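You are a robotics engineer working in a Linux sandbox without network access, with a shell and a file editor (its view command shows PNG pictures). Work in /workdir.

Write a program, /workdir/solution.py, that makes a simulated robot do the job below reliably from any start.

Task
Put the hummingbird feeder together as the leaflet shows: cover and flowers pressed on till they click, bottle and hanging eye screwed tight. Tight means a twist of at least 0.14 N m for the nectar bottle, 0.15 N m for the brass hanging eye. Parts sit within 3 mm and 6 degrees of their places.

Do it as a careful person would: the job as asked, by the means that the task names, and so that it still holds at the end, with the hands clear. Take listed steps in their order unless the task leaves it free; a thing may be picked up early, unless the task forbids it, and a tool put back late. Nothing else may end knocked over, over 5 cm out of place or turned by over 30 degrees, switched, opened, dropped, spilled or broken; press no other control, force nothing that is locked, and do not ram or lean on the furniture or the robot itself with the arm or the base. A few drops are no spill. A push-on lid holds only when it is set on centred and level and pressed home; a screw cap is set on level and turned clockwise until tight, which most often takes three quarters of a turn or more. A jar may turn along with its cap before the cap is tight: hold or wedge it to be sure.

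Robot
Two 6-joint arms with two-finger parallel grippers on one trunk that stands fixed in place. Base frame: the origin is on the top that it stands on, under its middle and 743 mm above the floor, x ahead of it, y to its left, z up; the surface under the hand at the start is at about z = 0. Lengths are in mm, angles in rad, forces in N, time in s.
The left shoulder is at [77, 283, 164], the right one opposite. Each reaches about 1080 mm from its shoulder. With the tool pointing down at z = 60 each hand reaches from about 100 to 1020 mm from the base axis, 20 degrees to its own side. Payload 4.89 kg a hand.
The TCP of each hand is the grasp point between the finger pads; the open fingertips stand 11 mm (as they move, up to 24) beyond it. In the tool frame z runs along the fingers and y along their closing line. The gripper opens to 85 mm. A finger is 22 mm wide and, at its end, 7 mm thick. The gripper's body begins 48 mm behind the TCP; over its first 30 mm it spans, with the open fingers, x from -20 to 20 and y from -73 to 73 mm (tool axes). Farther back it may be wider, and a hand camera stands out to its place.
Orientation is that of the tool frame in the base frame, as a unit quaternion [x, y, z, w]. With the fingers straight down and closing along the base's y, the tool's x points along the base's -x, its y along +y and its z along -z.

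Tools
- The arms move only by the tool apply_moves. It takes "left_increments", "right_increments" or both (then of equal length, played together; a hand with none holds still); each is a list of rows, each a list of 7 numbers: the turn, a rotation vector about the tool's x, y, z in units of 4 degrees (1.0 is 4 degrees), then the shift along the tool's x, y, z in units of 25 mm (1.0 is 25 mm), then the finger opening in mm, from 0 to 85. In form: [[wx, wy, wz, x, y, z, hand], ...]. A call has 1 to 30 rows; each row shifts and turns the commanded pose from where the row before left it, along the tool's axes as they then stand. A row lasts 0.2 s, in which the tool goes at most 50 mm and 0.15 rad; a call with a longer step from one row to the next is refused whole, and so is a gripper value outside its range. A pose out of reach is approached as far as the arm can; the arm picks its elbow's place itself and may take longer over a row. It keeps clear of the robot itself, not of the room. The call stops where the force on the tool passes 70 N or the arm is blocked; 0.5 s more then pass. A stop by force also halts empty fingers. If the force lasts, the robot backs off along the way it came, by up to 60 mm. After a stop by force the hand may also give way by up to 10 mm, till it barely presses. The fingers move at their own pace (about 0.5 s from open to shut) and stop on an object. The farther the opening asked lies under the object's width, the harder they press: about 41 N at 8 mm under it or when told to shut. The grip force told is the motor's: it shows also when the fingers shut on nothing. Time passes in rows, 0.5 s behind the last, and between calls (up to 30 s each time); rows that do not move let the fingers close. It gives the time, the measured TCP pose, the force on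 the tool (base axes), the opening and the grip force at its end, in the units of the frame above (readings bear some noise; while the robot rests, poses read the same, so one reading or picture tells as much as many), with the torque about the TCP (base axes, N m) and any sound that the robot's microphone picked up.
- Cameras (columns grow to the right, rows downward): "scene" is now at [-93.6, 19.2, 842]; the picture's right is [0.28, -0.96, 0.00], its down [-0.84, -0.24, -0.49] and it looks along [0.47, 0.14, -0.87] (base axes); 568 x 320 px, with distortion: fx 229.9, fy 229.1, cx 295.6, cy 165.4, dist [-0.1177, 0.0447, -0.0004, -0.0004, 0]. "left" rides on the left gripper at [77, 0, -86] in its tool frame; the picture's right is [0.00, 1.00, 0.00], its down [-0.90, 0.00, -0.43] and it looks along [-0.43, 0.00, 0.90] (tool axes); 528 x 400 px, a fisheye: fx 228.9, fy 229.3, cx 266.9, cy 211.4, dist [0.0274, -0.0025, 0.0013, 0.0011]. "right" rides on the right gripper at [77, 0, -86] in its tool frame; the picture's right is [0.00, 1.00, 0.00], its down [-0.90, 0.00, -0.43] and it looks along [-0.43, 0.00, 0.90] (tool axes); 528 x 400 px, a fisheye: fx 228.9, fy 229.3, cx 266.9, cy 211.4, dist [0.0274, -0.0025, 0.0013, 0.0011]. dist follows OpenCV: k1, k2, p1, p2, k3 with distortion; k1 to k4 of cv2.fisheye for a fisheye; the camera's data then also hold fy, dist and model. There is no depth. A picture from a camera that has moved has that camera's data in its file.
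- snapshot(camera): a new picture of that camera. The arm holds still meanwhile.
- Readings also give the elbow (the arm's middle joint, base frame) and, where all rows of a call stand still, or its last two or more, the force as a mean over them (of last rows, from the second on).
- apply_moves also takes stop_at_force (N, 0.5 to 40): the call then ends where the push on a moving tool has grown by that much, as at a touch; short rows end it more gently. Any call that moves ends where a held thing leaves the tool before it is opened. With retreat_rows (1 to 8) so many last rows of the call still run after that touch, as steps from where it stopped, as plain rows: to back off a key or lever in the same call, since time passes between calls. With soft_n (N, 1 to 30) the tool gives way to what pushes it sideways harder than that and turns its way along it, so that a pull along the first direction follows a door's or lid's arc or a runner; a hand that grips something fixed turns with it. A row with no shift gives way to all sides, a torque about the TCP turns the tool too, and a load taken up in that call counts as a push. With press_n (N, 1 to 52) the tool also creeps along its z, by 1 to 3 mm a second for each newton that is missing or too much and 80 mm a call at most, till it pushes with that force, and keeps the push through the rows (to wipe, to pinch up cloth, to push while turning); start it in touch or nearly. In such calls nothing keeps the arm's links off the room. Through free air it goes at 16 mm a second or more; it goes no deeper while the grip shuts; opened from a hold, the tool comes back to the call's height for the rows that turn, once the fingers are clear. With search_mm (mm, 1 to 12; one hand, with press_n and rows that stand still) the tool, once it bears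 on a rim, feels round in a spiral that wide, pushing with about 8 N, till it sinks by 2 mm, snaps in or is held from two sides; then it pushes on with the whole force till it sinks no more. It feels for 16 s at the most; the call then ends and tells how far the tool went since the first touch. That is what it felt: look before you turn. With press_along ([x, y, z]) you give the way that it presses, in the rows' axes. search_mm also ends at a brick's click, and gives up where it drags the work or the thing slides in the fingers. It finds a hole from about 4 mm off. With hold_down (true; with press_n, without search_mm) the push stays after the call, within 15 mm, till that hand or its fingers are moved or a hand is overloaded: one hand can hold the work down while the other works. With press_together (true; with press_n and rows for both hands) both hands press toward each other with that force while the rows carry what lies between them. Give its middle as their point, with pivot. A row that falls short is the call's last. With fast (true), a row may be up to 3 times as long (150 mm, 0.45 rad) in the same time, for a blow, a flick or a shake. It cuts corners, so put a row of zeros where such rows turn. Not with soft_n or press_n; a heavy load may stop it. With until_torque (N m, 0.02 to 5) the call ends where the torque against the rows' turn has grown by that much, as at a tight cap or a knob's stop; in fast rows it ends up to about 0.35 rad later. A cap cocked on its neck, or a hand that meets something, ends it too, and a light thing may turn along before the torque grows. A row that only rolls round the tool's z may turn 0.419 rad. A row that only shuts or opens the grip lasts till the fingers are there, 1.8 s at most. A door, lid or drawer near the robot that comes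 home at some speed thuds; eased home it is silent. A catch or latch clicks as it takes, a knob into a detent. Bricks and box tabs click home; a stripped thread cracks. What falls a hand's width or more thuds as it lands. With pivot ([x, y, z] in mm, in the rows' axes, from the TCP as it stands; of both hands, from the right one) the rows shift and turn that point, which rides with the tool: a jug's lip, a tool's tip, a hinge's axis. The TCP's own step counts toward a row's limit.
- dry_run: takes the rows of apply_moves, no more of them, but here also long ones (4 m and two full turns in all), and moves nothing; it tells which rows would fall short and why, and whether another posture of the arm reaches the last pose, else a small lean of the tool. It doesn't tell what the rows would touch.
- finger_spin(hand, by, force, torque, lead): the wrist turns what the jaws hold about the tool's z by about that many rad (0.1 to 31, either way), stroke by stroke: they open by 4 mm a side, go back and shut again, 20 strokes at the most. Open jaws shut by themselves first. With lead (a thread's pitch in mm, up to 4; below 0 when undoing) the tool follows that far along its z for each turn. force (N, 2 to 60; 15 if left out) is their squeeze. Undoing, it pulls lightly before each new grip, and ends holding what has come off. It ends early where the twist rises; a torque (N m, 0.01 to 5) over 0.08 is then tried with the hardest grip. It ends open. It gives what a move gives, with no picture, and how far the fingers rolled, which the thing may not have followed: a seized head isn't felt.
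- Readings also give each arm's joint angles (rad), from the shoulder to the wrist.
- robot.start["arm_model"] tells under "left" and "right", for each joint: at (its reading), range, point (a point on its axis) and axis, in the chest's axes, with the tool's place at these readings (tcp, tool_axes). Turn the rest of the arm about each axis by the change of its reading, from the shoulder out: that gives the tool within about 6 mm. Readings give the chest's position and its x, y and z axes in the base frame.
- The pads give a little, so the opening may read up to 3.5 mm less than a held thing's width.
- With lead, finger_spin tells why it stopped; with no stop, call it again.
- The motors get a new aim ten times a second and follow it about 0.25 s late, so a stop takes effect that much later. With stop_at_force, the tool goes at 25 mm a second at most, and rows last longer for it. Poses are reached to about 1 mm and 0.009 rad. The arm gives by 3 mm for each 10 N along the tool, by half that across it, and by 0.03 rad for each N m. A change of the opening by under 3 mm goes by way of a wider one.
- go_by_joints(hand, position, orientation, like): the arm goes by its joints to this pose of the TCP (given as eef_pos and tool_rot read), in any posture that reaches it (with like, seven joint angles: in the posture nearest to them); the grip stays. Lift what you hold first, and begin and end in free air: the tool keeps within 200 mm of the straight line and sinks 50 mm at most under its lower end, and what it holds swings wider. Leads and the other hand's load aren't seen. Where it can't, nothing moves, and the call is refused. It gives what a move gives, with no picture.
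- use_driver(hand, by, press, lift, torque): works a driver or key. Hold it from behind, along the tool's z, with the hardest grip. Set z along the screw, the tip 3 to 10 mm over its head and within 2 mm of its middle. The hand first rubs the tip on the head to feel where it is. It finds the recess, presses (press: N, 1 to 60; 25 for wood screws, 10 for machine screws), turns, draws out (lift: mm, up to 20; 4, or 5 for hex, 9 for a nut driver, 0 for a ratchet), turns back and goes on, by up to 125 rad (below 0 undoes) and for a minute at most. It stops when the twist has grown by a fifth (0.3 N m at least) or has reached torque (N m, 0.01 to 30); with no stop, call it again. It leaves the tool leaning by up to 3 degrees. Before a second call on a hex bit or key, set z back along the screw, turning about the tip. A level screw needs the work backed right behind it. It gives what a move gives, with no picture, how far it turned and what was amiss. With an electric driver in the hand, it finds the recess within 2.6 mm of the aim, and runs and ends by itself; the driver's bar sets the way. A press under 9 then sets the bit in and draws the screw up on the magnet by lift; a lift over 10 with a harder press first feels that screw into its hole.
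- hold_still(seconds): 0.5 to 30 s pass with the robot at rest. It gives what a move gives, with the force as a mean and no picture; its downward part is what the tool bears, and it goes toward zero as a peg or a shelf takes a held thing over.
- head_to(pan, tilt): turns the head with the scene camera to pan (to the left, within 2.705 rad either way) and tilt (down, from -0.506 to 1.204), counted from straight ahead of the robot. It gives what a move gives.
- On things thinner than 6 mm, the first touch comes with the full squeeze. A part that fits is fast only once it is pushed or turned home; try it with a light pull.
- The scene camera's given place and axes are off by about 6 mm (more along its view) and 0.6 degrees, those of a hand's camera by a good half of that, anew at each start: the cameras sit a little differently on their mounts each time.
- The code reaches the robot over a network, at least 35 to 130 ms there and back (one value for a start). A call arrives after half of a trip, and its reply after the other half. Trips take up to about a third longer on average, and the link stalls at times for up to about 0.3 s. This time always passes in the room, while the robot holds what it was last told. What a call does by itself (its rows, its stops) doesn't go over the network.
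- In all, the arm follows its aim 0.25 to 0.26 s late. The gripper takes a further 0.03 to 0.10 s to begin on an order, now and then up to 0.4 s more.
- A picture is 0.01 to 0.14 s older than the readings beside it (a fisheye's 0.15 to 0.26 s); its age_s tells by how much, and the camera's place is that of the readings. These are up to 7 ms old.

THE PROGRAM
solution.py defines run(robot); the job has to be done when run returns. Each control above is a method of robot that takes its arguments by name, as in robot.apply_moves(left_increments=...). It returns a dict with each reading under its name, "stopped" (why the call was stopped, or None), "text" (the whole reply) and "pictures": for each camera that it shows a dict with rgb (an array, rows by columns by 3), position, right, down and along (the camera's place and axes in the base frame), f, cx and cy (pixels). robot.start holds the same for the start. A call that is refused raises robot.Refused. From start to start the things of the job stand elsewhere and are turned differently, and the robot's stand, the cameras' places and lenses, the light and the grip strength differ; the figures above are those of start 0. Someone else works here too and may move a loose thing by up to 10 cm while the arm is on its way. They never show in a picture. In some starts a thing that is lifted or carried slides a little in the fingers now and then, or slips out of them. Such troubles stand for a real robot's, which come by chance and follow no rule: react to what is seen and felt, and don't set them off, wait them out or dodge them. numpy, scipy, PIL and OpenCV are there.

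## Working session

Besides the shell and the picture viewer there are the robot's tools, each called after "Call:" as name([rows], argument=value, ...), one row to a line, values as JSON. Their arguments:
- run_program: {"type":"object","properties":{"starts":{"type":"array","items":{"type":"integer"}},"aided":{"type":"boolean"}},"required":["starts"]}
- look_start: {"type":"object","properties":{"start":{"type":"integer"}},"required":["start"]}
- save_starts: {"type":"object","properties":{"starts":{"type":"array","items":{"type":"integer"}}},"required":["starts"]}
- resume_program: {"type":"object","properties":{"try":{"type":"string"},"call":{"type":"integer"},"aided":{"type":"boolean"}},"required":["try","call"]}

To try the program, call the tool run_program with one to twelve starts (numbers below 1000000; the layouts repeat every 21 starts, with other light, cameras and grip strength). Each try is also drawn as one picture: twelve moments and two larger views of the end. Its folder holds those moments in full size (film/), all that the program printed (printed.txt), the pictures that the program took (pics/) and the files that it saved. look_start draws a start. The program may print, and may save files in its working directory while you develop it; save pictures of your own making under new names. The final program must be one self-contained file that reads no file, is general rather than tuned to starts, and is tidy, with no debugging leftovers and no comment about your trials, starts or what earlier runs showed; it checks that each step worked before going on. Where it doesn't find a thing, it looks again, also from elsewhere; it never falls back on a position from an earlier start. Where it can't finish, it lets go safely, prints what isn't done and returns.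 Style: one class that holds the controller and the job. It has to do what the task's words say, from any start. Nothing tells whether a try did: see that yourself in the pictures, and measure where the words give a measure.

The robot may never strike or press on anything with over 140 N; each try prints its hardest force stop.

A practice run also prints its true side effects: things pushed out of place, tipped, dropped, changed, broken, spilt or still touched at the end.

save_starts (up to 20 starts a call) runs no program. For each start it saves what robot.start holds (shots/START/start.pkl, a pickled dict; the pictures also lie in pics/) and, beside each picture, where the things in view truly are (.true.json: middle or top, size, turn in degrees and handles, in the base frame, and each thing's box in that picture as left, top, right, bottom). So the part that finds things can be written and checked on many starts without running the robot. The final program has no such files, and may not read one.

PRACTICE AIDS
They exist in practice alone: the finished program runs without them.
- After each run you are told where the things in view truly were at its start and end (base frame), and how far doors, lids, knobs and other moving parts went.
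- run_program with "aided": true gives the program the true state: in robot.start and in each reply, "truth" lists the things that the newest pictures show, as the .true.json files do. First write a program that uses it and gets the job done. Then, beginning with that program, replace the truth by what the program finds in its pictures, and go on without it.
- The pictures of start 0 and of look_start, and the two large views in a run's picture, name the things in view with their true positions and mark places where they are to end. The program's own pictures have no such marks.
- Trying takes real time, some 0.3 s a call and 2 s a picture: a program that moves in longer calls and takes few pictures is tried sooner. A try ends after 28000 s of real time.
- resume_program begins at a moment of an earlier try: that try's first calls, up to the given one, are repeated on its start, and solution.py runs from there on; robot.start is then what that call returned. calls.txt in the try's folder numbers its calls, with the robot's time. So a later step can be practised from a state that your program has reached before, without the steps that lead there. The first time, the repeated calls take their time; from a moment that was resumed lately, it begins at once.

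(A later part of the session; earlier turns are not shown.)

```bash
cd /workdir && cat src/g3_handling.py
```

```text
    # ------------------------------------------------------------ picking up and putting down

    def grip_on(self, part):
        if part in self.feeder and part.kind in TWIST_GRIPS:
            return TWIST_GRIPS[part.kind]
        return GRIPS[part.kind][-1 if tilt_of(part.pose) > 0.3 else 0]

    def grasps(self, part, lean):
        """Tool poses (stance, offset on the pad) that hold a part with this extra lean, their costs, and the part's width."""
        tilt, bearing = tilt_of(part.pose), np.arctan2(part.pose[1, 2], part.pose[0, 2])
        height, deepest, width = self.grip_on(part)
        point, leans = apply(part.pose, height * UP), {lean, -lean}
        lowest = point[2] - deepest if tilt <= 0.3 else self.floor_at(point) + 1.8
        if tilt > 2.6:
            stances = [(yaw, way * (0.75 - lean), 0) for yaw in YAWS for way in (-1, 1)]
        elif tilt > 0.3:
            stances = [(bearing + np.pi * (way > 0), way * tilt / 2 + more, 0) for way in (-1, 1) for more in leans]
        elif part.kind == "eye":
            stances = [(yaw_of(part.pose) + half + askew, slope, 12 * abs(askew))
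                       for half in (0, np.pi) for askew in (0, -0.3, 0.3, -0.6, 0.6) for slope in leans]
        else:
            stances = [(yaw, slope, 0) for yaw in YAWS for slope in leans]
        poses, costs = [], []
        for (yaw, slope, cost), side in itertools.product(stances, (0, -4, 4, -7, 7)):
            axes = fingers_down(yaw, slope)
            corner = 11 * abs(axes[2, 0]) + side * axes[2, 0]
            depth = min(deepest, (point[2] - lowest - corner) / np.cos(slope))
            sound = depth > -1 and abs(slope) < 1.1 and (slope or not side or part.kind not in PITCH)
            poses.append(frame(point - axes @ [side, 0, fingertip(width) - depth], axes))
            costs.append(cost + 0.5 * abs(side) + 0.6 * (deepest - depth) if sound else np.inf)
        return np.reshape(poses, (-1, 5, 4, 4)), np.reshape(costs, (-1, 5)), width

    def best_grasp(self, part, hands):
        """The hand, pose, opening and width of the roomiest grasp among those that lean least, or None."""
        for squeeze, lean in [*itertools.product((0.0, SQUEEZE), (0.0, 0.2, 0.4, 0.6)), (SQUEEZE, 0.8), (SQUEEZE, 1.0)]:
            poses, costs, width = self.grasps(part, lean)
            ways = poses[:, :, None] @ np.array([frame(-back * UP) for back in (0, 15, 40, HOVER)])
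            options, efforts = [], {}
            for hand in hands:
                room = self.workable(hand, ways[:, 0, ::3].reshape(-1, 4, 4), -50.0, width + 15, squeeze).reshape(-1, 2).min(1)
                for tool_z in part.shunned[hand]:
                    room[poses[:, 0, :3, 2] @ tool_z > 0.985] = -1
                roll = self.roll(hand, poses[:, 0])
                effort = (abs(roll - self.roll(hand)) + abs(roll)) / 2 + 3 * hands.index(hand) - 0.1 * np.minimum(room, 12)
                efforts[hand] = np.where(room >= 0, effort, np.inf)
            for extra in (15, 9):
                opening = max(width, 27 if part.kind == "eye" else 15) + extra
                balls = placed_balls(ways.reshape(-1, 4, 4), hand_balls(opening)).reshape(costs.size, -1, 4)
                room = self.room_from_things(balls, [part]).reshape(costs.shape)
                own = distance_to(part.kind, apply(inverse(part.pose), balls[..., :3])) - balls[..., 3]
                fits = (room > 1) & (own.min(1).reshape(costs.shape) > -0.5)
                for hand in hands:
                    cost = np.where(fits, costs + efforts[hand][:, None] - 1.5 * np.minimum(room, 5) - 0.2 * extra, np.inf)
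                    options.append((cost.min(), hand, poses.reshape(-1, 4, 4)[cost.argmin()], opening, width))
            cost, *choice = min(options, key=lambda option: option[0])
            if cost < np.inf:
                return choice
        return None

    def find(self, part):
        """Chooses a hand for a loose part and finds the part with its camera. Gives the hand and its view."""
        hands = sorted(HANDS, key=lambda hand: (hand not in self.calibrated, hand == "left"))
        choice = self.best_grasp(part, hands)
        by_reach = min(HANDS, key=lambda hand: abs(np.linalg.norm(part.pose[:3, 3] - self.shoulder[hand]) - 550))
        hand = choice[0] if choice else by_reach
        self.calibrate(hand)
        middle, size = middle_of(part.kind, part.pose), extent(part.kind)[1]
        roll = 1.3 * (part.tries % 3 - 1) * bool(part.tries)
        for distance, slant, aside, reach in ((165, 0.8, 0, 130), (300, 0.5, 0.9, 170), (380, 0.45, -1.5, 400)):
            views = self.look_at(hand, middle, distance + size, slant, roll + aside)
            if views and self.recognise(part, views, reach):
                if tilt_of(part.pose) > 0.3:
                    crosswise = self.roll(hand) - 1.6 * np.sign(self.roll(hand))
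                    views += self.look_at(hand, middle_of(part.kind, part.pose), 165 + size, 0.5, crosswise)
                    self.recognise(part, views, 30)
                return hand, views
        self.survey()
        raise RuntimeError(f"the {NAMES[part.kind]} had to be searched for")

    def hover(self, part):
        """Brings an open hand over a loose part, measuring it until the grasp stands firm. Gives that grasp."""
        hand, views = self.find(part)
        for number in range(5):
            choice = self.best_grasp(part, [hand])
            if choice is None:
                part.shunned[hand].clear()
                raise RuntimeError(f"no room to grip the {NAMES[part.kind]}")
            _, grasp, opening, _ = choice
            above = grasp @ frame(-HOVER * UP)
            change = inverse(self.tool(hand)) @ above
            if abs(self.command[hand] - opening) > 1:
                self.fingers(hand, opening)
            there = number and np.linalg.norm(change[:3, 3]) < 12 and np.linalg.norm(turn_vector(change[:3, :3])) < 0.6
            if there:
                if np.linalg.norm(change[:3, 3]) > 4 or np.linalg.norm(turn_vector(change[:3, :3])) > 0.1:
                    self.move(hand, above)
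                if self.in_reach(hand, straight(above, grasp)):
                    return choice
            if there or not self.travel(hand, above, [grasp]):
                part.shunned[hand].append(grasp[:3, 2])
                raise RuntimeError(f"no way to the {NAMES[part.kind]}")
            view = self.look(hand)
            views = (views[:2] if self.shows(part, view) > 0.25 else []) + [view]
            if not self.recognise(part, views, 30 if len(views) > 1 else 150):
                raise RuntimeError(f"the {NAMES[part.kind]} is no longer where it was")
            for block in self.of_kind("block"):
                if distance_to("block", apply(inverse(block.pose), part.pose[:3, 3])) < 60:
                    self.refine(block, views, self.others(block))
        raise RuntimeError(f"the {NAMES[part.kind]} does not show clearly")

    def grip(self, part, hand, grasp, opening, width):
        """Goes in from the hovering pose and shuts the fingers on a part."""
        for back, step, within in ((20, 8.0, 1.6), (0, 4.0, 0.9)):
            if self.move(hand, grasp @ frame(-back * UP), step, stop_at_force=4.0):
                self.back_off(hand)
                raise RuntimeError(f"the fingers met something on the way to the {NAMES[part.kind]}")
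            self.settle(hand, grasp @ frame(-back * UP), within)
        self.shut(hand, width)
        if not max(width - 4, 2.0) < self.width(hand) < width + 3.5:
            self.fingers(hand, opening)
            self.back_off(hand)
            raise RuntimeError(f"the fingers did not shut on the {NAMES[part.kind]}")
        part.hand, part.width, part.opening, part.seated, self.held = hand, self.width(hand), opening, part in self.feeder, part
        part.grip = self.grip_on(part)[0] * UP
        self.square(part)

    def square(self, part):
        """Notes how a part sits in the hand, given that the pads have centred it and lined it up."""
        pose = inverse(self.tool(part.hand)) @ part.pose
        along = unit(pose[:3, 2] * [1, 0, 1])
        across = unit(pose[:3, 1] - along * (along @ pose[:3, 1]))
        if part.kind == "eye" and part.width < 12:
            across = np.array([0, np.sign(across[1]), 0])
        axes = np.column_stack([np.cross(across, along), across, along])
        part.in_hand = frame(apply(pose, part.grip) * [1, 0, 1] - axes @ part.grip, axes)

    def carried(self):
        """Pose of the held part. Raises an error if it has turned in the fingers or left them."""
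        part, width = self.held, self.width(self.held.hand)
        part.pose = self.tool(part.hand) @ part.in_hand
        if width < 2.0:
            self.held, self.dropped = None, part
            raise RuntimeError(f"the {NAMES[part.kind]} slipped out of the fingers")
        if width < part.width - 3.5:
            part.width = width
            raise RuntimeError(f"the {NAMES[part.kind]} turned in the fingers")
        return part.pose

    def fit_held(self, view):
        """Measures how the held part sits in the hand, as it may have slid or swung. Tells whether it was made out."""
        part = self.held
        grip = apply(inverse(view["tool"]) @ self.carried(), part.grip)
        pads = view["tool"] @ frame([*grip[:2], np.clip(grip[2], 13, 20)])
        spin = 0.06 if part.kind == "cover" else 0.01

        def fit_from(slide, swing):
            start = pads @ frame(axes=turn([0, swing, 0])) @ inverse(pads) @ shifted(part.pose, -slide * UP)
            trial, spread = SimpleNamespace(kind=part.kind, pose=start), [0.9, 0.4, 1.5, 0.001, 0.05 if swing else 0.001, spin]
            agreement = fit_edges([dict(view)], [([trial], pads, spread)], [], [0.8, 0, 0, 0, 0, 0], (8, 5, 3, 2, 1.5, 1.5))
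            moved, swung = abs(trial.pose[2, 3] - part.pose[2, 3]), tilt_of(inverse(part.pose) @ trial.pose)
            doubt = 0.07 + 0.1 * swung + (swung < 0.03) if swing else 0.0
            return agreement - 0.03 * min(moved, 2.5) - 0.002 * moved - doubt, slide, trial.pose

        slides = {"bottle": np.arange(0, ROD_SLIDE + 5, 4), "eye": np.arange(-3, 13, 3)}.get(part.kind, np.arange(-12, 13, 3))
        trials = [fit_from(slide, 0) for slide in slides]
        merit, slide, _ = max(trials, key=lambda trial: trial[0])
        slides = () if part.kind == "flower" else (slide,) if merit > 0.42 else (slide, *slides[::2])
        trials += [fit_from(slide, swing) for slide in slides for swing in np.arange(-6.5, 7) * 0.13]
        merit, _, pose = max(trials, key=lambda trial: trial[0])
        if merit > 0.25:
            part.pose, part.in_hand = pose, inverse(view["tool"]) @ pose
        return merit > 0.25

    def lift(self, by):
        self.move(self.held.hand, shifted(self.tool(self.held.hand), by * UP), 6.0)
        self.carried()

    def lower(self, pose, force, step):
        """Lowers the held part towards a pose until it bears on something. Gives the pose it has then."""
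        part = self.held
        self.play(part.hand, straight(self.tool(part.hand), pose @ inverse(part.in_hand), step), stop_at_force=force)
        return self.carried()

    def let_go(self):
        part, self.held = self.held, None
        self.release(part)
        self.back_off(part.hand)

    @contextlib.contextmanager
    def supposing(self, things):
        """Meanwhile plans are made as if these were the things on the table."""
        things, self.things = self.things, things
        try:
            yield
        finally:
            self.things = things

    def at_turn_of(self, part):
        """The things as they will be when the parts that go on before this one are on the feeder."""
        foot, earlier = self.feeder[0].pose, ORDER[:ORDER.index(part.kind)]
        stack = [SimpleNamespace(kind=kind, pose=shifted(foot, FITS[kind][3] * UP)) for kind in earlier if kind != "flower"]
        return [thing for thing in self.things if thing.kind not in earlier] + stack

    def free_spots(self, part):
        """Places where the held part could be set down, round the feeder or where parts have stood. The handiest come first."""
        middle, size = extent(part.kind)
        spots = np.vstack([self.feeder[0].pose[:3, 3] + radius * heading(YAWS) for radius in (150, 185, 220)] + self.vacated)
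        space = np.min([distance_to(thing.kind, apply(inverse(thing.pose), spots + 12 * UP)) for thing in self.others(part)], 0)
        for shoulder in self.shoulder.values() if part.kind == "bottle" else ():
            space = np.minimum(space, np.linalg.norm((spots - shoulder)[:, :2], axis=1) - SHOULDER_SWEEP + 45)
        space -= min(size, 72)
        roomy = space >= min(12, np.sort(space)[-4])
        spots, space = spots[roomy], space[roomy]
        over = [frame(spot + (2 * middle[2] + 40) * UP, fingers_down(yaw, lean))
                for spot in spots for yaw in YAWS[::3] for lean in (0, 0.7)]
        with self.supposing(self.at_turn_of(part)):
            handy = (self.workable(part.hand, np.array(over), 0.0, 60.0) > 5).reshape(-1, 16).mean(1)
        used = sum(np.linalg.norm(spots - spot, axis=1) < 50 for spot in part.spots)
        far = np.linalg.norm(spots - part.pose[:3, 3], axis=1)
        return spots[np.argsort(far - 6 * np.minimum(space, 70) - 1200 * handy + 200 * used)]

    def put_on(self, spot, lean, for_standing_up=False):
        """Sets the held part down on a spot with this lean of the fingers, if there is room. Tells whether it did."""
        part, hand = self.held, self.held.hand
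        tips = apply(inverse(part.in_hand), [[edge, 0, fingertip(part.width)] for edge in (-11, 11)])
        points = np.vstack([tips] + [cloud for _, cloud in solids(part.kind)])
        poses = np.array([frame([*(spot - axes @ extent(part.kind)[0])[:2], -(points @ axes[2]).min()], axes)
                          for axes in (fingers_down(yaw, lean) @ part.in_hand[:3, :3] for yaw in YAWS)])
        tools = poses @ inverse(part.in_hand)
        near, above = shifted(tools, 8 * UP), shifted(tools, 40 * UP)
        room = np.min([self.workable(hand, each, 3.0, part.opening) for each in (near, above, tools @ frame(-HOVER * UP))], 0)
        if for_standing_up:
            steep = np.array([self.grasps(SimpleNamespace(kind=part.kind, pose=pose), 0.0)[0][0, 0] for pose in poses])
            room = np.minimum(room, np.max([self.workable(each, shifted(steep, 6 * UP), 3.0, 42.0) for each in HANDS], 0))
        for k in [k for k in np.argsort(abs(self.roll(hand, tools) - self.roll(hand))) if room[k] >= 0][:6:3]:
            if self.travel(hand, above[k], [tools[k]]):
                self.move(hand, near[k], 8.0, stop_at_force=4.0)
                self.settle(hand, near[k])
                self.lower(shifted(poses[k], -12 * UP), 2.5, 0.7)
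                part.spots.append(spot)
                self.let_go()
                return True
        return False

    def put_down(self):
        """Sets the held part on a free spot: upright if the hand can turn it so, or else lying, ready to be stood up."""
        part = self.held
        self.fit_held(self.look(part.hand))
        lean, spots = np.arctan2(-part.in_hand[0, 2], -part.in_hand[2, 2]), self.free_spots(part)[:20]
        manners = [(lean, False)] if abs(lean) < (1.35 if part.kind == "bottle" else 1.15) else []
        if abs(lean) > 0.6 and "tipped" in SHAPES[part.kind]:
            manners += [(np.clip(lean - np.sign(lean) * np.pi / 2, -0.8, 0.8), choosy) for choosy in (True, False)]
        if not any(self.put_on(spot, *manner) for manner in manners or [(np.sign(lean), False)] for spot in spots):
            raise RuntimeError(f"no free spot for the {NAMES[part.kind]}")

    def pick_up(self, part):
        """Grips a loose part, lifts it clear and draws back the way the hand came."""
        try:
            self.grip(part, *self.hover(part))
            self.vacated.append(middle_of(part.kind, part.pose) * [1, 1, 0])
            start = self.tool(part.hand)
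            raised = shifted(start, (12 + self.floor_at(part.pose[:3, 3]) + ROD_SLIDE * (part.kind == "bottle")) * UP)
            self.play(part.hand, [*straight(start, raised, 6.0), *straight(raised, raised @ frame(-55 * UP), 12.0)])
            self.carried()
        except RuntimeError:
            part.tries += 1
            raise

    def reach_over(self, hand, poses):
        """Brings the shut fingers to the handiest of these poses, each just over a spot to press on. Gives it, or None."""
        self.fingers(hand, 0)
        room = np.minimum(self.workable(hand, poses, 0.0), self.workable(hand, shifted(poses, -9 * UP), -15.0))
        room[self.workable(hand, poses @ frame(-HOVER * UP), 8.0) < 0] = -1
        for k in [k for k in np.argsort(0.5 * abs(self.roll(hand, poses)) - np.minimum(room, 8)) if room[k] >= 0][:6]:
            if self.travel(hand, poses[k] @ frame(-HOVER * UP), [poses[k]]):
                if self.move(hand, poses[k], 8.0, stop_at_force=3.0):
                    return self.back_off(hand)
                self.settle(hand, poses[k], 1.0)
                return poses[k]
        return None

    def drag(self, part):
        """Presses a fingertip on a loose part and pulls it the way that is most open."""
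        hand, _ = self.find(part)
        spot = patch_of(part.kind, part.pose)
        spot[2] = max(apply(part.pose, cloud)[:, 2].max() for _, cloud in solids(part.kind))
        pose = self.reach_over(hand, np.array([fingertip_over(spot, yaw, lean) for yaw in YAWS for lean in (-0.4, 0, 0.4)]))
        if pose is None:
            raise RuntimeError(f"no way to the {NAMES[part.kind]}")
        pulls = 50 * heading(YAWS)
        ends = np.array([shifted(pose, pull) for pull in pulls])
        points = np.vstack([apply(part.pose, cloud[::4]) for _, cloud in solids(part.kind)]) + pulls[:, None]
        space = np.min([distance_to(thing.kind, apply(inverse(thing.pose), points)).min(1) for thing in self.others(part)], 0)
        pull = pulls[np.argmax(np.minimum(space, 2 * self.workable(hand, ends, -30.0) - 30))]
        if self.move(hand, shifted(pose, -14 * UP), 0.8, stop_at_force=3.0):
            self.move(hand, shifted(self.tool(hand), pull), 3.0, stop_at_force=10.0)
            part.pose = shifted(part.pose, pull)
        self.back_off(hand)
        self.fingers(hand, 42)

    def make_room(self, part):
        """Moves away a loose part that keeps the hands from this one, or else drags this one into the open."""
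        neighbours = [other for other in self.others(part) if other.kind in ORDER and other not in self.feeder]
        for other in sorted(neighbours, key=lambda other: gap(other.pose, part.pose))[:3]:
            with self.supposing(self.others(other)):
                freed = self.best_grasp(part, HANDS)
            if freed and self.best_grasp(other, HANDS):
                self.pick_up(other)
                return self.put_down()
        if part.kind != "bottle" or tilt_of(part.pose) > 0.3:
            self.drag(part)

    def next_part(self, kind):
        """The loose part of this kind that is to be taken next. Searches the table if none is known."""
        if not self.loose(kind):
            self.survey()
        if not self.loose(kind):
            raise RuntimeError(f"no {NAMES[kind]} was found")
        part = min(self.loose(kind), key=lambda part: (part.tries, gap(part.pose, self.feeder[0].pose)))
        if part.tries and not self.best_grasp(part, HANDS):
            self.make_room(part)
        return part

    def set_out(self, kind):
        """Moves a part to a handy spot if it will be hard to get at once the feeder stands tall."""
        part = self.next_part(kind)
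        with self.supposing(self.at_turn_of(part)):
            choice = self.best_grasp(part, HANDS)
        if not choice or np.pi - tilt_of(choice[1]) > (0.1 if kind in PITCH else 0.25):
            self.pick_up(part)
            self.put_down()

    def fetch(self, kind):
        """Ends with a part of this kind hanging straight in the fingers. Sets it down first if it cannot be held so."""
        part = self.next_part(kind)
        for lean in (0.1,) * 5 if kind in PITCH else (0.25, 0.25, 0.45, 0.45, 0.45):
            self.pick_up(part)
            if np.pi - tilt_of(part.in_hand) < lean and tilt_of(part.pose) < 0.15:
                return part
            self.put_down()
        part.tries += 1
        raise RuntimeError(f"the {NAMES[kind]} does not stay upright")
```

```bash
cd /workdir && cat src/a_head.py src/b_parts.py src/d_arm.py
```

```text
"""Puts the hummingbird feeder together: cover, four flowers, bottle, roof, ant moat, hanging eye.

Parts are found by colour in the scene and hand pictures and then measured by fitting their
outlines. Lengths are in mm, angles in rad, forces in N, torques in N m. A frame is a 4 x 4 matrix.
"""
import contextlib
import functools
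import itertools
import re
from types import SimpleNamespace

import cv2
import numpy as np
from scipy.spatial.transform import Rotation

UP = np.array([0.0, 0.0, 1.0])
HANDS = ("left", "right")


# ---------------------------------------------------------------- frames

def unit(v):
    v = np.asarray(v, float)
    return v / (np.linalg.norm(v, axis=-1, keepdims=True) + 1e-12)


def turn(vector):
    return Rotation.from_rotvec(vector).as_matrix()


def turn_vector(matrix):
    return Rotation.from_matrix(matrix).as_rotvec()


def wrap(angle, period=2 * np.pi):
    return (angle + period / 2) % period - period / 2


def heading(angle):
    return np.stack([np.cos(angle), np.sin(angle), np.zeros_like(angle)], -1)


def frame(position=(0, 0, 0), axes=None):
    out = np.eye(4)
    out[:3, 3] = position
    if axes is not None:
        out[:3, :3] = axes
    return out


def inverse(pose):
    return frame(-pose[:3, :3].T @ pose[:3, 3], pose[:3, :3].T)


def apply(pose, points):
    return np.asarray(points, float) @ pose[:3, :3].T + pose[:3, 3]


def shifted(poses, by):
    return frame(by) @ poses


def tilt_of(pose):
    return float(np.arccos(np.clip(pose[2, 2], -1, 1)))


def yaw_of(pose):
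    return float(np.arctan2(pose[1, 0], pose[0, 0]))


def gap(a, b):
    """Distance on the table between two frames."""
    return float(np.linalg.norm(a[:2, 3] - b[:2, 3]))


def fingers_down(yaw, lean=0.0):
    """Tool axes: the camera looks towards yaw and the fingers lean that way from straight down."""
    return turn(UP * yaw) @ turn([0, -lean, 0]) @ np.diag([-1.0, 1.0, -1.0])


# ---------------------------------------------------------------- shapes

def circle(radius, height, count=None, centre=(0, 0)):
    """Points and tangents of a level circle."""
    angles = np.linspace(0, 2 * np.pi, count or int(np.clip(radius * 2.5, 14, 100)), endpoint=False)
    return radius * heading(angles) + [*centre, height], heading(angles + np.pi / 2)


def wire(corners, step=5.0):
    """Points and tangents along straight pieces, the corners left out."""
    points, tangents = [], []
    for a, b in zip(corners[:-1], corners[1:]):
        count = max(1, int(np.linalg.norm(b - a) / step))
        points.append(a + (np.arange(count)[:, None] + 0.5) / count * (b - a))
        tangents.append(np.tile(unit(b - a), (count, 1)))
    return np.vstack(points), np.vstack(tangents)


PERCH = 87.8 * heading(np.arange(17) * np.pi / 8) + 12 * UP
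SPOKES = [np.outer([68, 84], heading(np.pi / 4 + k * np.pi / 2)) + 12 * UP for k in range(4)]
HOLES = 46.0 * heading(np.arange(4) * np.pi / 2) + 10.5 * UP
BLOCK = np.array([90.0, 60.0, 10.0])
BLOCK_FOOT = np.array([[1, 1, 0], [-1, 1, 0], [-1, -1, 0], [1, -1, 0], [1, 1, 0]]) * BLOCK
RING = tuple(a[:, [0, 2, 1]] + [0, 0, z] for a, z in zip(circle(11.7, 0, 28), (29.0, 0)))

# Each part is a profile (radius, height) turned about its z axis, with its foot at z = 0.
# blob: colour, height and radius of the patch it is found by; creases: circles that show as edges;
# lines: other edges; tubes: (points, tangents, radius); blurred: heights from which a side shows no sharp outline;
# bulk: the profile to keep clear of; tipped: tilts at which it can also rest.
SHAPES = {
    "dish": dict(blob=("green", 18, 55), profile=[(0, 0), (64, 0), (65.5, 30), (62.5, 30), (60, 3), (0, 3)],
                 creases=[(65.5, 30), (62.5, 30)], bulk=[(0, 0), (91, 0), (91, 15), (66, 15), (66, 30), (0, 30)],
                 tubes=[(*wire(PERCH, 8), 2.0)] + [(*wire(spoke, 3), 2.0) for spoke in SPOKES]),
    "cover": dict(blob=("red", 10, 55), creases=[(66.7, 10.5), (19.5, 26.8), (15, 26.8)],
                  profile=[(0, 0), (60, 0), (60, 7), (66.7, 7), (66.7, 10.5), (19.5, 10.5), (19.5, 26.8), (15, 26.8),
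                           (15, 10.5), (0, 10.5)], lines=[circle(4.8, h[2], 16, h[:2]) for h in HOLES]),
    "flower": dict(blob=("yellow", 14, 12), creases=[(4, 0), (13.3, 20.5)], lines=[circle(2.4, 15.5, 30)],
                   profile=[(0, 0), (4, 0), (4, 9), (11.3, 9), (13, 13), (13.3, 20.5), (2.4, 15.5), (0, 15.5)],
                   tipped=(0.89, 1.52, np.pi)),
    "bottle": dict(blob=("copper", 128, 22), creases=[(25.8, 121.2), (26.2, 130), (26, 40.6), (13.8, 1), (2.7, 191)],
                   lying_blob=("pink", 80, 26), blurred=(0, 16, 40),
                   profile=[(0, 0), (13, 0), (13, 16), (26, 40), (26, 121.3), (26, 130), (12, 133), (12, 140.5), (2.8, 140.5),
                            (2.8, 192), (0, 192)], tipped=(np.pi / 2,)),
    "roof": dict(blob=("copper", 10, 55), creases=[(70.6, 0.7), (12.9, 21.2), (12.2, 34.4), (3.1, 34.5)],
                 profile=[(0, 18), (12, 18), (70, 0), (70.6, 0), (70.6, 1), (12.5, 21.2), (12.2, 34.4), (0, 34.4)]),
    "cup": dict(blob=("red", 18, 22), creases=[(22.3, 1.4), (24.1, 25.7), (22, 26.6), (7, 28), (3.5, 28)],
                profile=[(0, 0), (22, 0), (24, 26), (22, 26), (19.5, 2), (7, 2), (7, 28), (0, 28)], blurred=(0, 2),
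                bulk=[(0, 0), (24, 0), (24, 28), (0, 28)], tipped=(np.pi / 2, np.pi)),
    "eye": dict(blob=("brass", 10, 10), creases=[(10.8, 0), (11, 11.3)], tubes=[(*RING, 2.5)],
                profile=[(0, 0), (11, 0), (11, 11.3), (4, 11.3), (4, 15), (0, 15)],
                bulk=[(0, 0), (11, 0), (15.5, 24), (15.5, 35), (7, 45), (0, 45)], tipped=(1.83,)),
    "block": dict(blob=("wood", 20, 55), profile=[], creases=[], lines=[wire(BLOCK_FOOT), wire(BLOCK_FOOT + 20 * UP)]),
}
LEAFLET, LEAFLET_SLOPE = np.array([210.0, 96.5, 265.0]), 0.53
ORDER = ("cover", "flower", "flower", "flower", "flower", "bottle", "roof", "cup", "eye")
SNAPS = ("cover", "flower")
NAMES = {"cover": "feeder cover", "flower": "feeding flower", "bottle": "nectar bottle", "roof": "rain roof",
         "cup": "ant moat cup", "eye": "hanging eye", "dish": "nectar dish"}
# Grips on a standing and on a lying part: the height on its axis, how far the fingertips may pass it, the width there.
GRIPS = {"cover": [(20, 7, 39)], "flower": [(16.5, 5, 27), (15, 5, 27)], "bottle": [(158, 16, 5.5), (100, 12, 52)],
         "roof": [(28.5, 5.5, 26)], "cup": [(22, 11, 48), (20, 8, 47)], "eye": [(29.5, 11.5, 6), (4.5, 5, 22)]}
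TWIST_GRIPS = {"bottle": (137, 3.7, 24), "eye": GRIPS["eye"][0]}
# Height of a part's foot when it misses and bears on the rim, how far it sinks when it finds its way in,
# how far off it may be for that, and the height of its foot when it is home.
FITS = {"cover": (30, 4, 2.5, 23), "flower": (34, 4, 2.2, 25), "bottle": (50, 6, 1.3, 34), "roof": (208, 6, 1.2, 156),
        "cup": (226, 6, 1.0, 191.5), "eye": (226, 2.4, 0.9, 219.5)}
PITCH, TIGHT = {"bottle": 3.0, "eye": 1.0}, 0.2
ROD_SLIDE = 40.0  # how far the bottle's rod can slide through the fingers
CELL, BORDER = 0.25, 30.0


@functools.cache
def distance_table(kind, bulky):
    shape = SHAPES[kind]
    profile = np.array(shape.get("bulk", shape["profile"]) if bulky else shape["profile"], float)
    size = np.ceil((profile.max(0) + [BORDER, 2 * BORDER]) / CELL).astype(int)
    solid = np.zeros(size[::-1], np.uint8)
    cv2.fillPoly(solid, [np.round((profile + [0, BORDER]) / CELL).astype(np.int32)], 1)
    outside, inside = (cv2.distanceTransform(side, cv2.DIST_L2, cv2.DIST_MASK_PRECISE) for side in (1 - solid, solid))
    return (outside - np.maximum(inside - 1, 0)) * CELL


def distance_to(kind, points, bulky=True):
    """Signed distance of points, given in the thing's own frame, from its surface."""
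    if kind == "block":
        beyond = abs(points - BLOCK[2] * UP) - BLOCK
        return np.linalg.norm(np.maximum(beyond, 0), axis=-1) + np.minimum(beyond.max(-1), 0)
    if kind == "leaflet":
        face = (LEAFLET_SLOPE * points[..., 2] - LEAFLET[1] - points[..., 1]) / np.hypot(1, LEAFLET_SLOPE)
        return np.maximum(face, (abs(points) - LEAFLET).max(-1))
    table = distance_table(kind, bulky)
    across, up = np.hypot(points[..., 0], points[..., 1]) / CELL, (points[..., 2] + BORDER) / CELL
    column, row = np.minimum(across, table.shape[1] - 1), np.clip(up, 0, table.shape[0] - 1)
    return table[(row + 0.5).astype(int), (column + 0.5).astype(int)] + np.hypot(across - column, up - row) * CELL * 0.8


@functools.cache
def solids(kind):
    """Convex pieces of a thing, each as its colour and a cloud of points."""
    if kind == "block":
        rim = np.vstack([wire(BLOCK_FOOT, 30)[0], BLOCK_FOOT])
        return [("wood", np.vstack([rim, rim + 2 * BLOCK[2] * UP]))]
    shape, pieces = SHAPES[kind], []
    for low, high in zip(shape["profile"][:-1], shape["profile"][1:]):
        if high[1] > low[1]:
            colour = shape["blob"][0] if kind != "bottle" else "pink" if low[1] < 120 else "copper" if low[1] < 140 else "brass"
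            pieces.append((colour, np.vstack([circle(*end, 20)[0] for end in (low, high)])))
    if kind == "eye":
        beads = RING[0][::2, None] + 2.7 * np.vstack([np.eye(3), -np.eye(3)])
        pieces += [("brass", np.vstack(pair)) for pair in zip(beads, np.roll(beads, 1, 0))]
    return pieces


@functools.cache
def extent(kind):
    """Middle of a thing in its own frame, and the radius of a ball round it."""
    points = np.vstack([cloud for _, cloud in solids(kind)])
    middle = UP * points[:, 2].max() / 2
    return middle, np.linalg.norm(points - middle, axis=1).max()


def middle_of(kind, pose):
    return apply(pose, extent(kind)[0])


def crease_of(profile, crease, camera):
    """The part of a crease at which one of the two faces that meet there is turned to the camera."""
    corner = np.argmin(np.linalg.norm(np.subtract(profile, crease), axis=1))
    points, tangents = circle(*crease)
    outward, sight = np.cross(tangents, UP), unit(camera - points)
    facing = [(sight * (rise * outward - spread * UP)).sum(1) > 0.05
              for spread, rise in unit(np.diff(profile[max(corner - 1, 0):corner + 2], axis=0))]
    return points[np.any(facing, 0)], tangents[np.any(facing, 0)]


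def edges_of(kind, camera):
    """Points and tangents of all edges and outlines as seen from this point of the part's frame."""
    shape = SHAPES[kind]
    curves = [crease_of(shape["profile"], crease, camera) for crease in shape["creases"]] + shape.get("lines", [])
    away, towards = np.hypot(camera[0], camera[1]) + 1e-6, np.arctan2(camera[1], camera[0])
    for (r0, z0), (r1, z1) in zip(shape["profile"][:-1], shape["profile"][1:]):
        cosine = (r0 + (r1 - r0) * (camera[2] - z0) / (z1 - z0)) / away if z1 - z0 > 4 else 1
        for side in (-1, 1) if abs(cosine) < 1 and z0 not in shape.get("blurred", ()) else ():
            outward = heading(towards + side * np.arccos(cosine))
            curves.append(wire([r0 * outward + z0 * UP, r1 * outward + z1 * UP], 3.0))
    for points, tangents, radius in shape.get("tubes", []):
        across = radius * unit(np.cross(tangents, camera - points))
        curves += [(points + across, tangents), (points - across, tangents)]
    return tuple(np.vstack(part) for part in zip(*curves))


# ---------------------------------------------------------------- arms

SIDE, OTHER = {"left": 1.0, "right": -1.0}, {"left": "right", "right": "left"}
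UPPER_ARM, FOREARM, WRIST_OFFSET, WRIST_LINK, TOOL_LENGTH = 425.0, 392.0, 134.0, 100.0, 242.0
ROLL_LIMIT, PARKING_RADIUS, PARKING_HEIGHT, HOVER, SQUEEZE = 2.95, 490.0, 540.0, 75.0, 22.0
SHOULDER_SWEEP = 215.0  # how far the shoulder's housing swings out from the arm's base
CAMERA = frame([77.0, 0.0, -86.2], np.array([[0, 1, 0], [-0.9026, 0, -0.4305], [-0.4305, 0, 0.9026]]).T)
CAMERA_SLANT = 0.445
YAWS = np.arange(24) * np.pi / 12
# Where each hand's camera looks over the table from: x, y and the way it faces.
LOOKOUTS = {"right": [(20, -170, 1.9), (130, -150, 2.0), (430, -200, 0.2), (420, 60, 0.3), (260, 140, 1.0)],
            "left": [(420, 230, -0.2), (420, 560, 0.0)]}
MAST = np.array([[0, 0, -20, 0, 0, 20, 48], [-95, 0, 100, 60, 0, 100, 30], [0, 0, 100, -160, 0, 840, 20]], float)


def fingertip(opening):
    """How far the fingertips stand beyond the TCP at this opening."""
    return float(np.sqrt(57.5 ** 2 - (opening / 2 - 5.7) ** 2) - 33.0)


def fingertip_over(spot, yaw, lean):
    """Tool pose with the lowest edge of the shut fingertips 9 mm over a spot."""
    axes = fingers_down(yaw, lean)
    return frame(spot + 9 * UP - axes @ [11 * np.sign(lean), 0, fingertip(0)], axes)


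def hand_balls(opening):
    """The gripper and its camera as balls (x, y, z, radius) in the tool frame."""
    tip, half = fingertip(opening), opening / 2
    balls = [(0, 0, -68, 22), (0, 0, -100, 40), (80, 0, -97, 20), (55, 0, -112, 15), (-45, 0, -100, 21)]
    for side in (-1, 1):
        balls += [(x, side * (half + 3.5), tip - z, 3.5) for x in (-7.5, 0, 7.5) for z in (3.5, 10)]
        balls += [(x, side * (half + 5), tip - z, 5.5) for x in (-5.5, 5.5) for z in (18, 28)]
        balls += [(0, side * (half + 13), tip - 42, 14), (0, side * (half + 16), tip - 58, 17),
                  (0, side * (38 + half / 3), -68, 22), (0, side * 30, -75, 24)]
    return np.array(balls, float)


def arm_plane(shoulder, side, position, tool_z):
    """Forward and inward directions of the arm's plane and the direction of the last wrist link."""
    reach = position - TOOL_LENGTH * tool_z - shoulder
    radius = np.maximum(np.hypot(reach[..., 0], reach[..., 1]), WRIST_OFFSET + 1e-3)
    azimuth = np.arctan2(reach[..., 1], reach[..., 0]) + side * np.arcsin(WRIST_OFFSET / radius)
    forward, inward = heading(azimuth), heading(azimuth - side * np.pi / 2)
    return forward, inward, side * np.cross(inward, tool_z)


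def roll_of(shoulder, side, poses):
    """Angle of the last joint, counted anticlockwise from above when the fingers point down."""
    tool_x, tool_z = poses[..., :3, 0], poses[..., :3, 2]
    link = unit(arm_plane(shoulder, side, poses[..., :3, 3], tool_z)[2])
    return np.arctan2((np.cross(link, tool_x) * tool_z).sum(-1), -(link * tool_x).sum(-1))


def poses_with_roll(shoulder, side, position, tool_z, roll):
    link = unit(arm_plane(shoulder, side, position, tool_z)[2])
    tool_x = np.cross(tool_z, link) * np.sin(roll)[:, None] - link * np.cos(roll)[:, None]
    poses = np.tile(np.eye(4), (len(roll), 1, 1))
    poses[:, :3] = np.stack([tool_x, np.cross(tool_z, tool_x), tool_z, position], -1)
    return poses


def arm_links(shoulder, side, poses):
    """Elbow-up solution for each pose: the links as capsules (end, end, radius), and if it exists."""
    position, tool_z = poses[:, :3, 3], poses[:, :3, 2]
    forward, inward, link = arm_plane(shoulder, side, position, tool_z)
    wrist3 = position - TOOL_LENGTH * tool_z
    wrist2 = wrist3 - WRIST_LINK * unit(link)
    wrist1 = wrist2 - (WRIST_OFFSET - 7) * inward
    out, up = ((wrist1 - shoulder) * forward).sum(-1), wrist1[:, 2] - shoulder[2]
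    bend = np.arccos(np.clip((out ** 2 + up ** 2 - UPPER_ARM ** 2 - FOREARM ** 2) / (2 * UPPER_ARM * FOREARM), -1, 1))
    pitch = np.arctan2(out, up) - np.arctan2(FOREARM * np.sin(bend), UPPER_ARM + FOREARM * np.cos(bend))
    elbow = shoulder + UPPER_ARM * (np.sin(pitch)[:, None] * forward + np.cos(pitch)[:, None] * UP)
    wrist_angle = pitch + bend + np.arctan2(link[:, 2], (link * forward).sum(-1))
    exists = ((np.linalg.norm((wrist3 - shoulder)[:, :2], axis=1) > WRIST_OFFSET + 25) & (bend > 0.35) & (bend < 2.8)
              & (pitch > -1.3) & (wrist_angle > -0.9) & (wrist_angle < 4.4) & (forward[:, 0] > -0.97)
              & (np.linalg.norm(link, axis=1) > 0.4) & (abs(roll_of(shoulder, side, poses)) < ROLL_LIMIT))
    top = np.broadcast_to(shoulder, position.shape)
    links = [(top - 150 * UP, top + 10 * UP, 68), (top, top + 150 * inward, 64),
             (top + 138 * inward, elbow + 138 * inward, 52), (elbow + 150 * inward, elbow, 62),
             (elbow + 7 * inward, wrist1, 46), (wrist1 - 15 * inward, wrist2, 44),
             (wrist2 - 20 * unit(link), wrist3, 44), (wrist3 - 10 * tool_z, position - 120 * tool_z, 42)]
    return np.stack([np.column_stack([a, b, np.full(len(a), r)]) for a, b, r in links], 1), exists


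def link_balls(links):
    steps = np.linspace(0, 1, 8)[:, None]
    centres = links[..., None, :3] * (1 - steps) + links[..., None, 3:6] * steps
    radii = np.broadcast_to(links[..., None, 6:], centres.shape[:-1] + (1,))
    return np.concatenate([centres, radii], -1).reshape(links.shape[:-2] + (-1, 4))


def placed_balls(poses, balls):
    centres = np.einsum("nij,kj->nki", poses[:, :3, :3], balls[:, :3]) + poses[:, None, :3, 3]
    return np.concatenate([centres, np.broadcast_to(balls[:, 3:], centres.shape[:2] + (1,))], -1)


def capsule_room(balls, capsules):
    """Least room between the balls (n, k, 4) and the capsules ((n,) m, 7), for each n."""
    start, span = capsules[..., None, :, :3], capsules[..., None, :, 3:6] - capsules[..., None, :, :3]
    offset = balls[:, :, None, :3] - start
    along = np.clip((offset * span).sum(-1) / ((span * span).sum(-1) + 1e-9), 0, 1)
    room = np.linalg.norm(offset - along[..., None] * span, axis=-1) - capsules[..., None, :, 6] - balls[:, :, 3:]
    return room.min((1, 2))


def straight(start, end, step=20.0, swing=0.12):
    """Poses along the straight way between two frames, the first left out."""
    shift, rotation = end[:3, 3] - start[:3, 3], turn_vector(end[:3, :3] @ start[:3, :3].T)
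    count = int(max(np.linalg.norm(shift) / step, np.linalg.norm(rotation) / swing)) + 1
    return np.array([frame(start[:3, 3] + shift * part, turn(rotation * part) @ start[:3, :3])
                     for part in np.arange(1, count + 1) / count])


def swept(shoulder, side, corners, step):
    """Poses along legs that are even in radius, bearing, height, roll and lean, eased at each corner."""
    def poses_at(rows):
        position = shoulder * [1, 1, 0] + rows[:, :1] * heading(rows[:, 1]) + rows[:, 2:3] * UP
        return poses_with_roll(shoulder, side, position, unit(rows[:, 4:]), rows[:, 3])

    legs = [corners[:1]]
    for a, b in zip(corners[:-1], corners[1:]):
        trial = poses_at(np.linspace(a, b, 9))
        shifts = np.linalg.norm(np.diff(trial[:, :3, 3], axis=0), axis=1)
        swings = Rotation.from_matrix(trial[1:, :3, :3] @ trial[:-1, :3, :3].transpose(0, 2, 1)).magnitude()
        length = 8 * max(shifts.max() / step, swings.max() / 0.125)
        if length > 0.01:
            pace = np.array([0.3, 0.6] + [1.0] * int(max(np.ceil(length - 1.8), 0)) + [0.6, 0.3, 0.0])
            legs.append(a + np.cumsum(pace)[:, None] / pace.sum() * (b - a))
    return poses_at(np.vstack(legs))


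def routes(shoulder, side, start, goal, step):
    """Ways between two poses, the shortest first: direct, over a height, drawn in or out, and by corners picked at random."""
    ends = []
    for pose in (start, goal):
        reach = pose[:3, 3] - shoulder
        ends.append([np.hypot(*reach[:2]), np.arctan2(reach[1], reach[0]), pose[2, 3], roll_of(shoulder, side, pose),
                     *pose[:3, 2]])
    a, b = np.array(ends)
    yield swept(shoulder, side, np.array([a, b]), step)
    top = max(a[2], b[2])
    for radius, height in itertools.product((None, a[0], b[0], 300, 480, 600), top + np.array([0, 40, 90, 160, 260, 360])):
        corners = np.array([a, a, a, b, b, b])
        corners[1:5, 2] = height
        if radius:
            corners[2:4, 0] = radius
        yield swept(shoulder, side, corners, step)
    random = np.random.default_rng(0)
    for _ in range(160):
        corners = np.array([a, a, a, b, b, b])
        corners[1:5, :4] += random.normal(size=(4, 4)) * np.outer([1, 2, 2, 1], [25, 0.08, 15, 0.3]) + [0, 0, 25, 0]
        corners[2:4, 0] = random.uniform(220, 600)
        corners[2:4, 2] = random.uniform(min(a[2], b[2]), top + 300)
        yield swept(shoulder, side, corners, step)


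def passable(poses, room_at):
    """Whether a way is clear, or at least no tighter than its ends are. Tries a few of its poses first."""
    for some in (np.concatenate([poses[:-1:5], poses[-1:]]), poses):
        room = room_at(some)
        from_ends = np.linalg.norm(some[:, None, :3, 3] - some[[0, -1], :3, 3], axis=-1)
        if (room < np.minimum(room[[0, -1]] - 1.5 + 0.1 * from_ends, 0).min(1)).any():
            return False
    return True


def view_poses(target, distance, slant):
    """Tool poses all round a point, with the hand's camera aimed at it, slant from straight down."""
    all_axes = [fingers_down(yaw, slant - CAMERA_SLANT) for yaw in YAWS]
    return np.array([frame(target - axes @ (distance * CAMERA[:3, 2] + CAMERA[:3, 3]), axes) for axes in all_axes])
```

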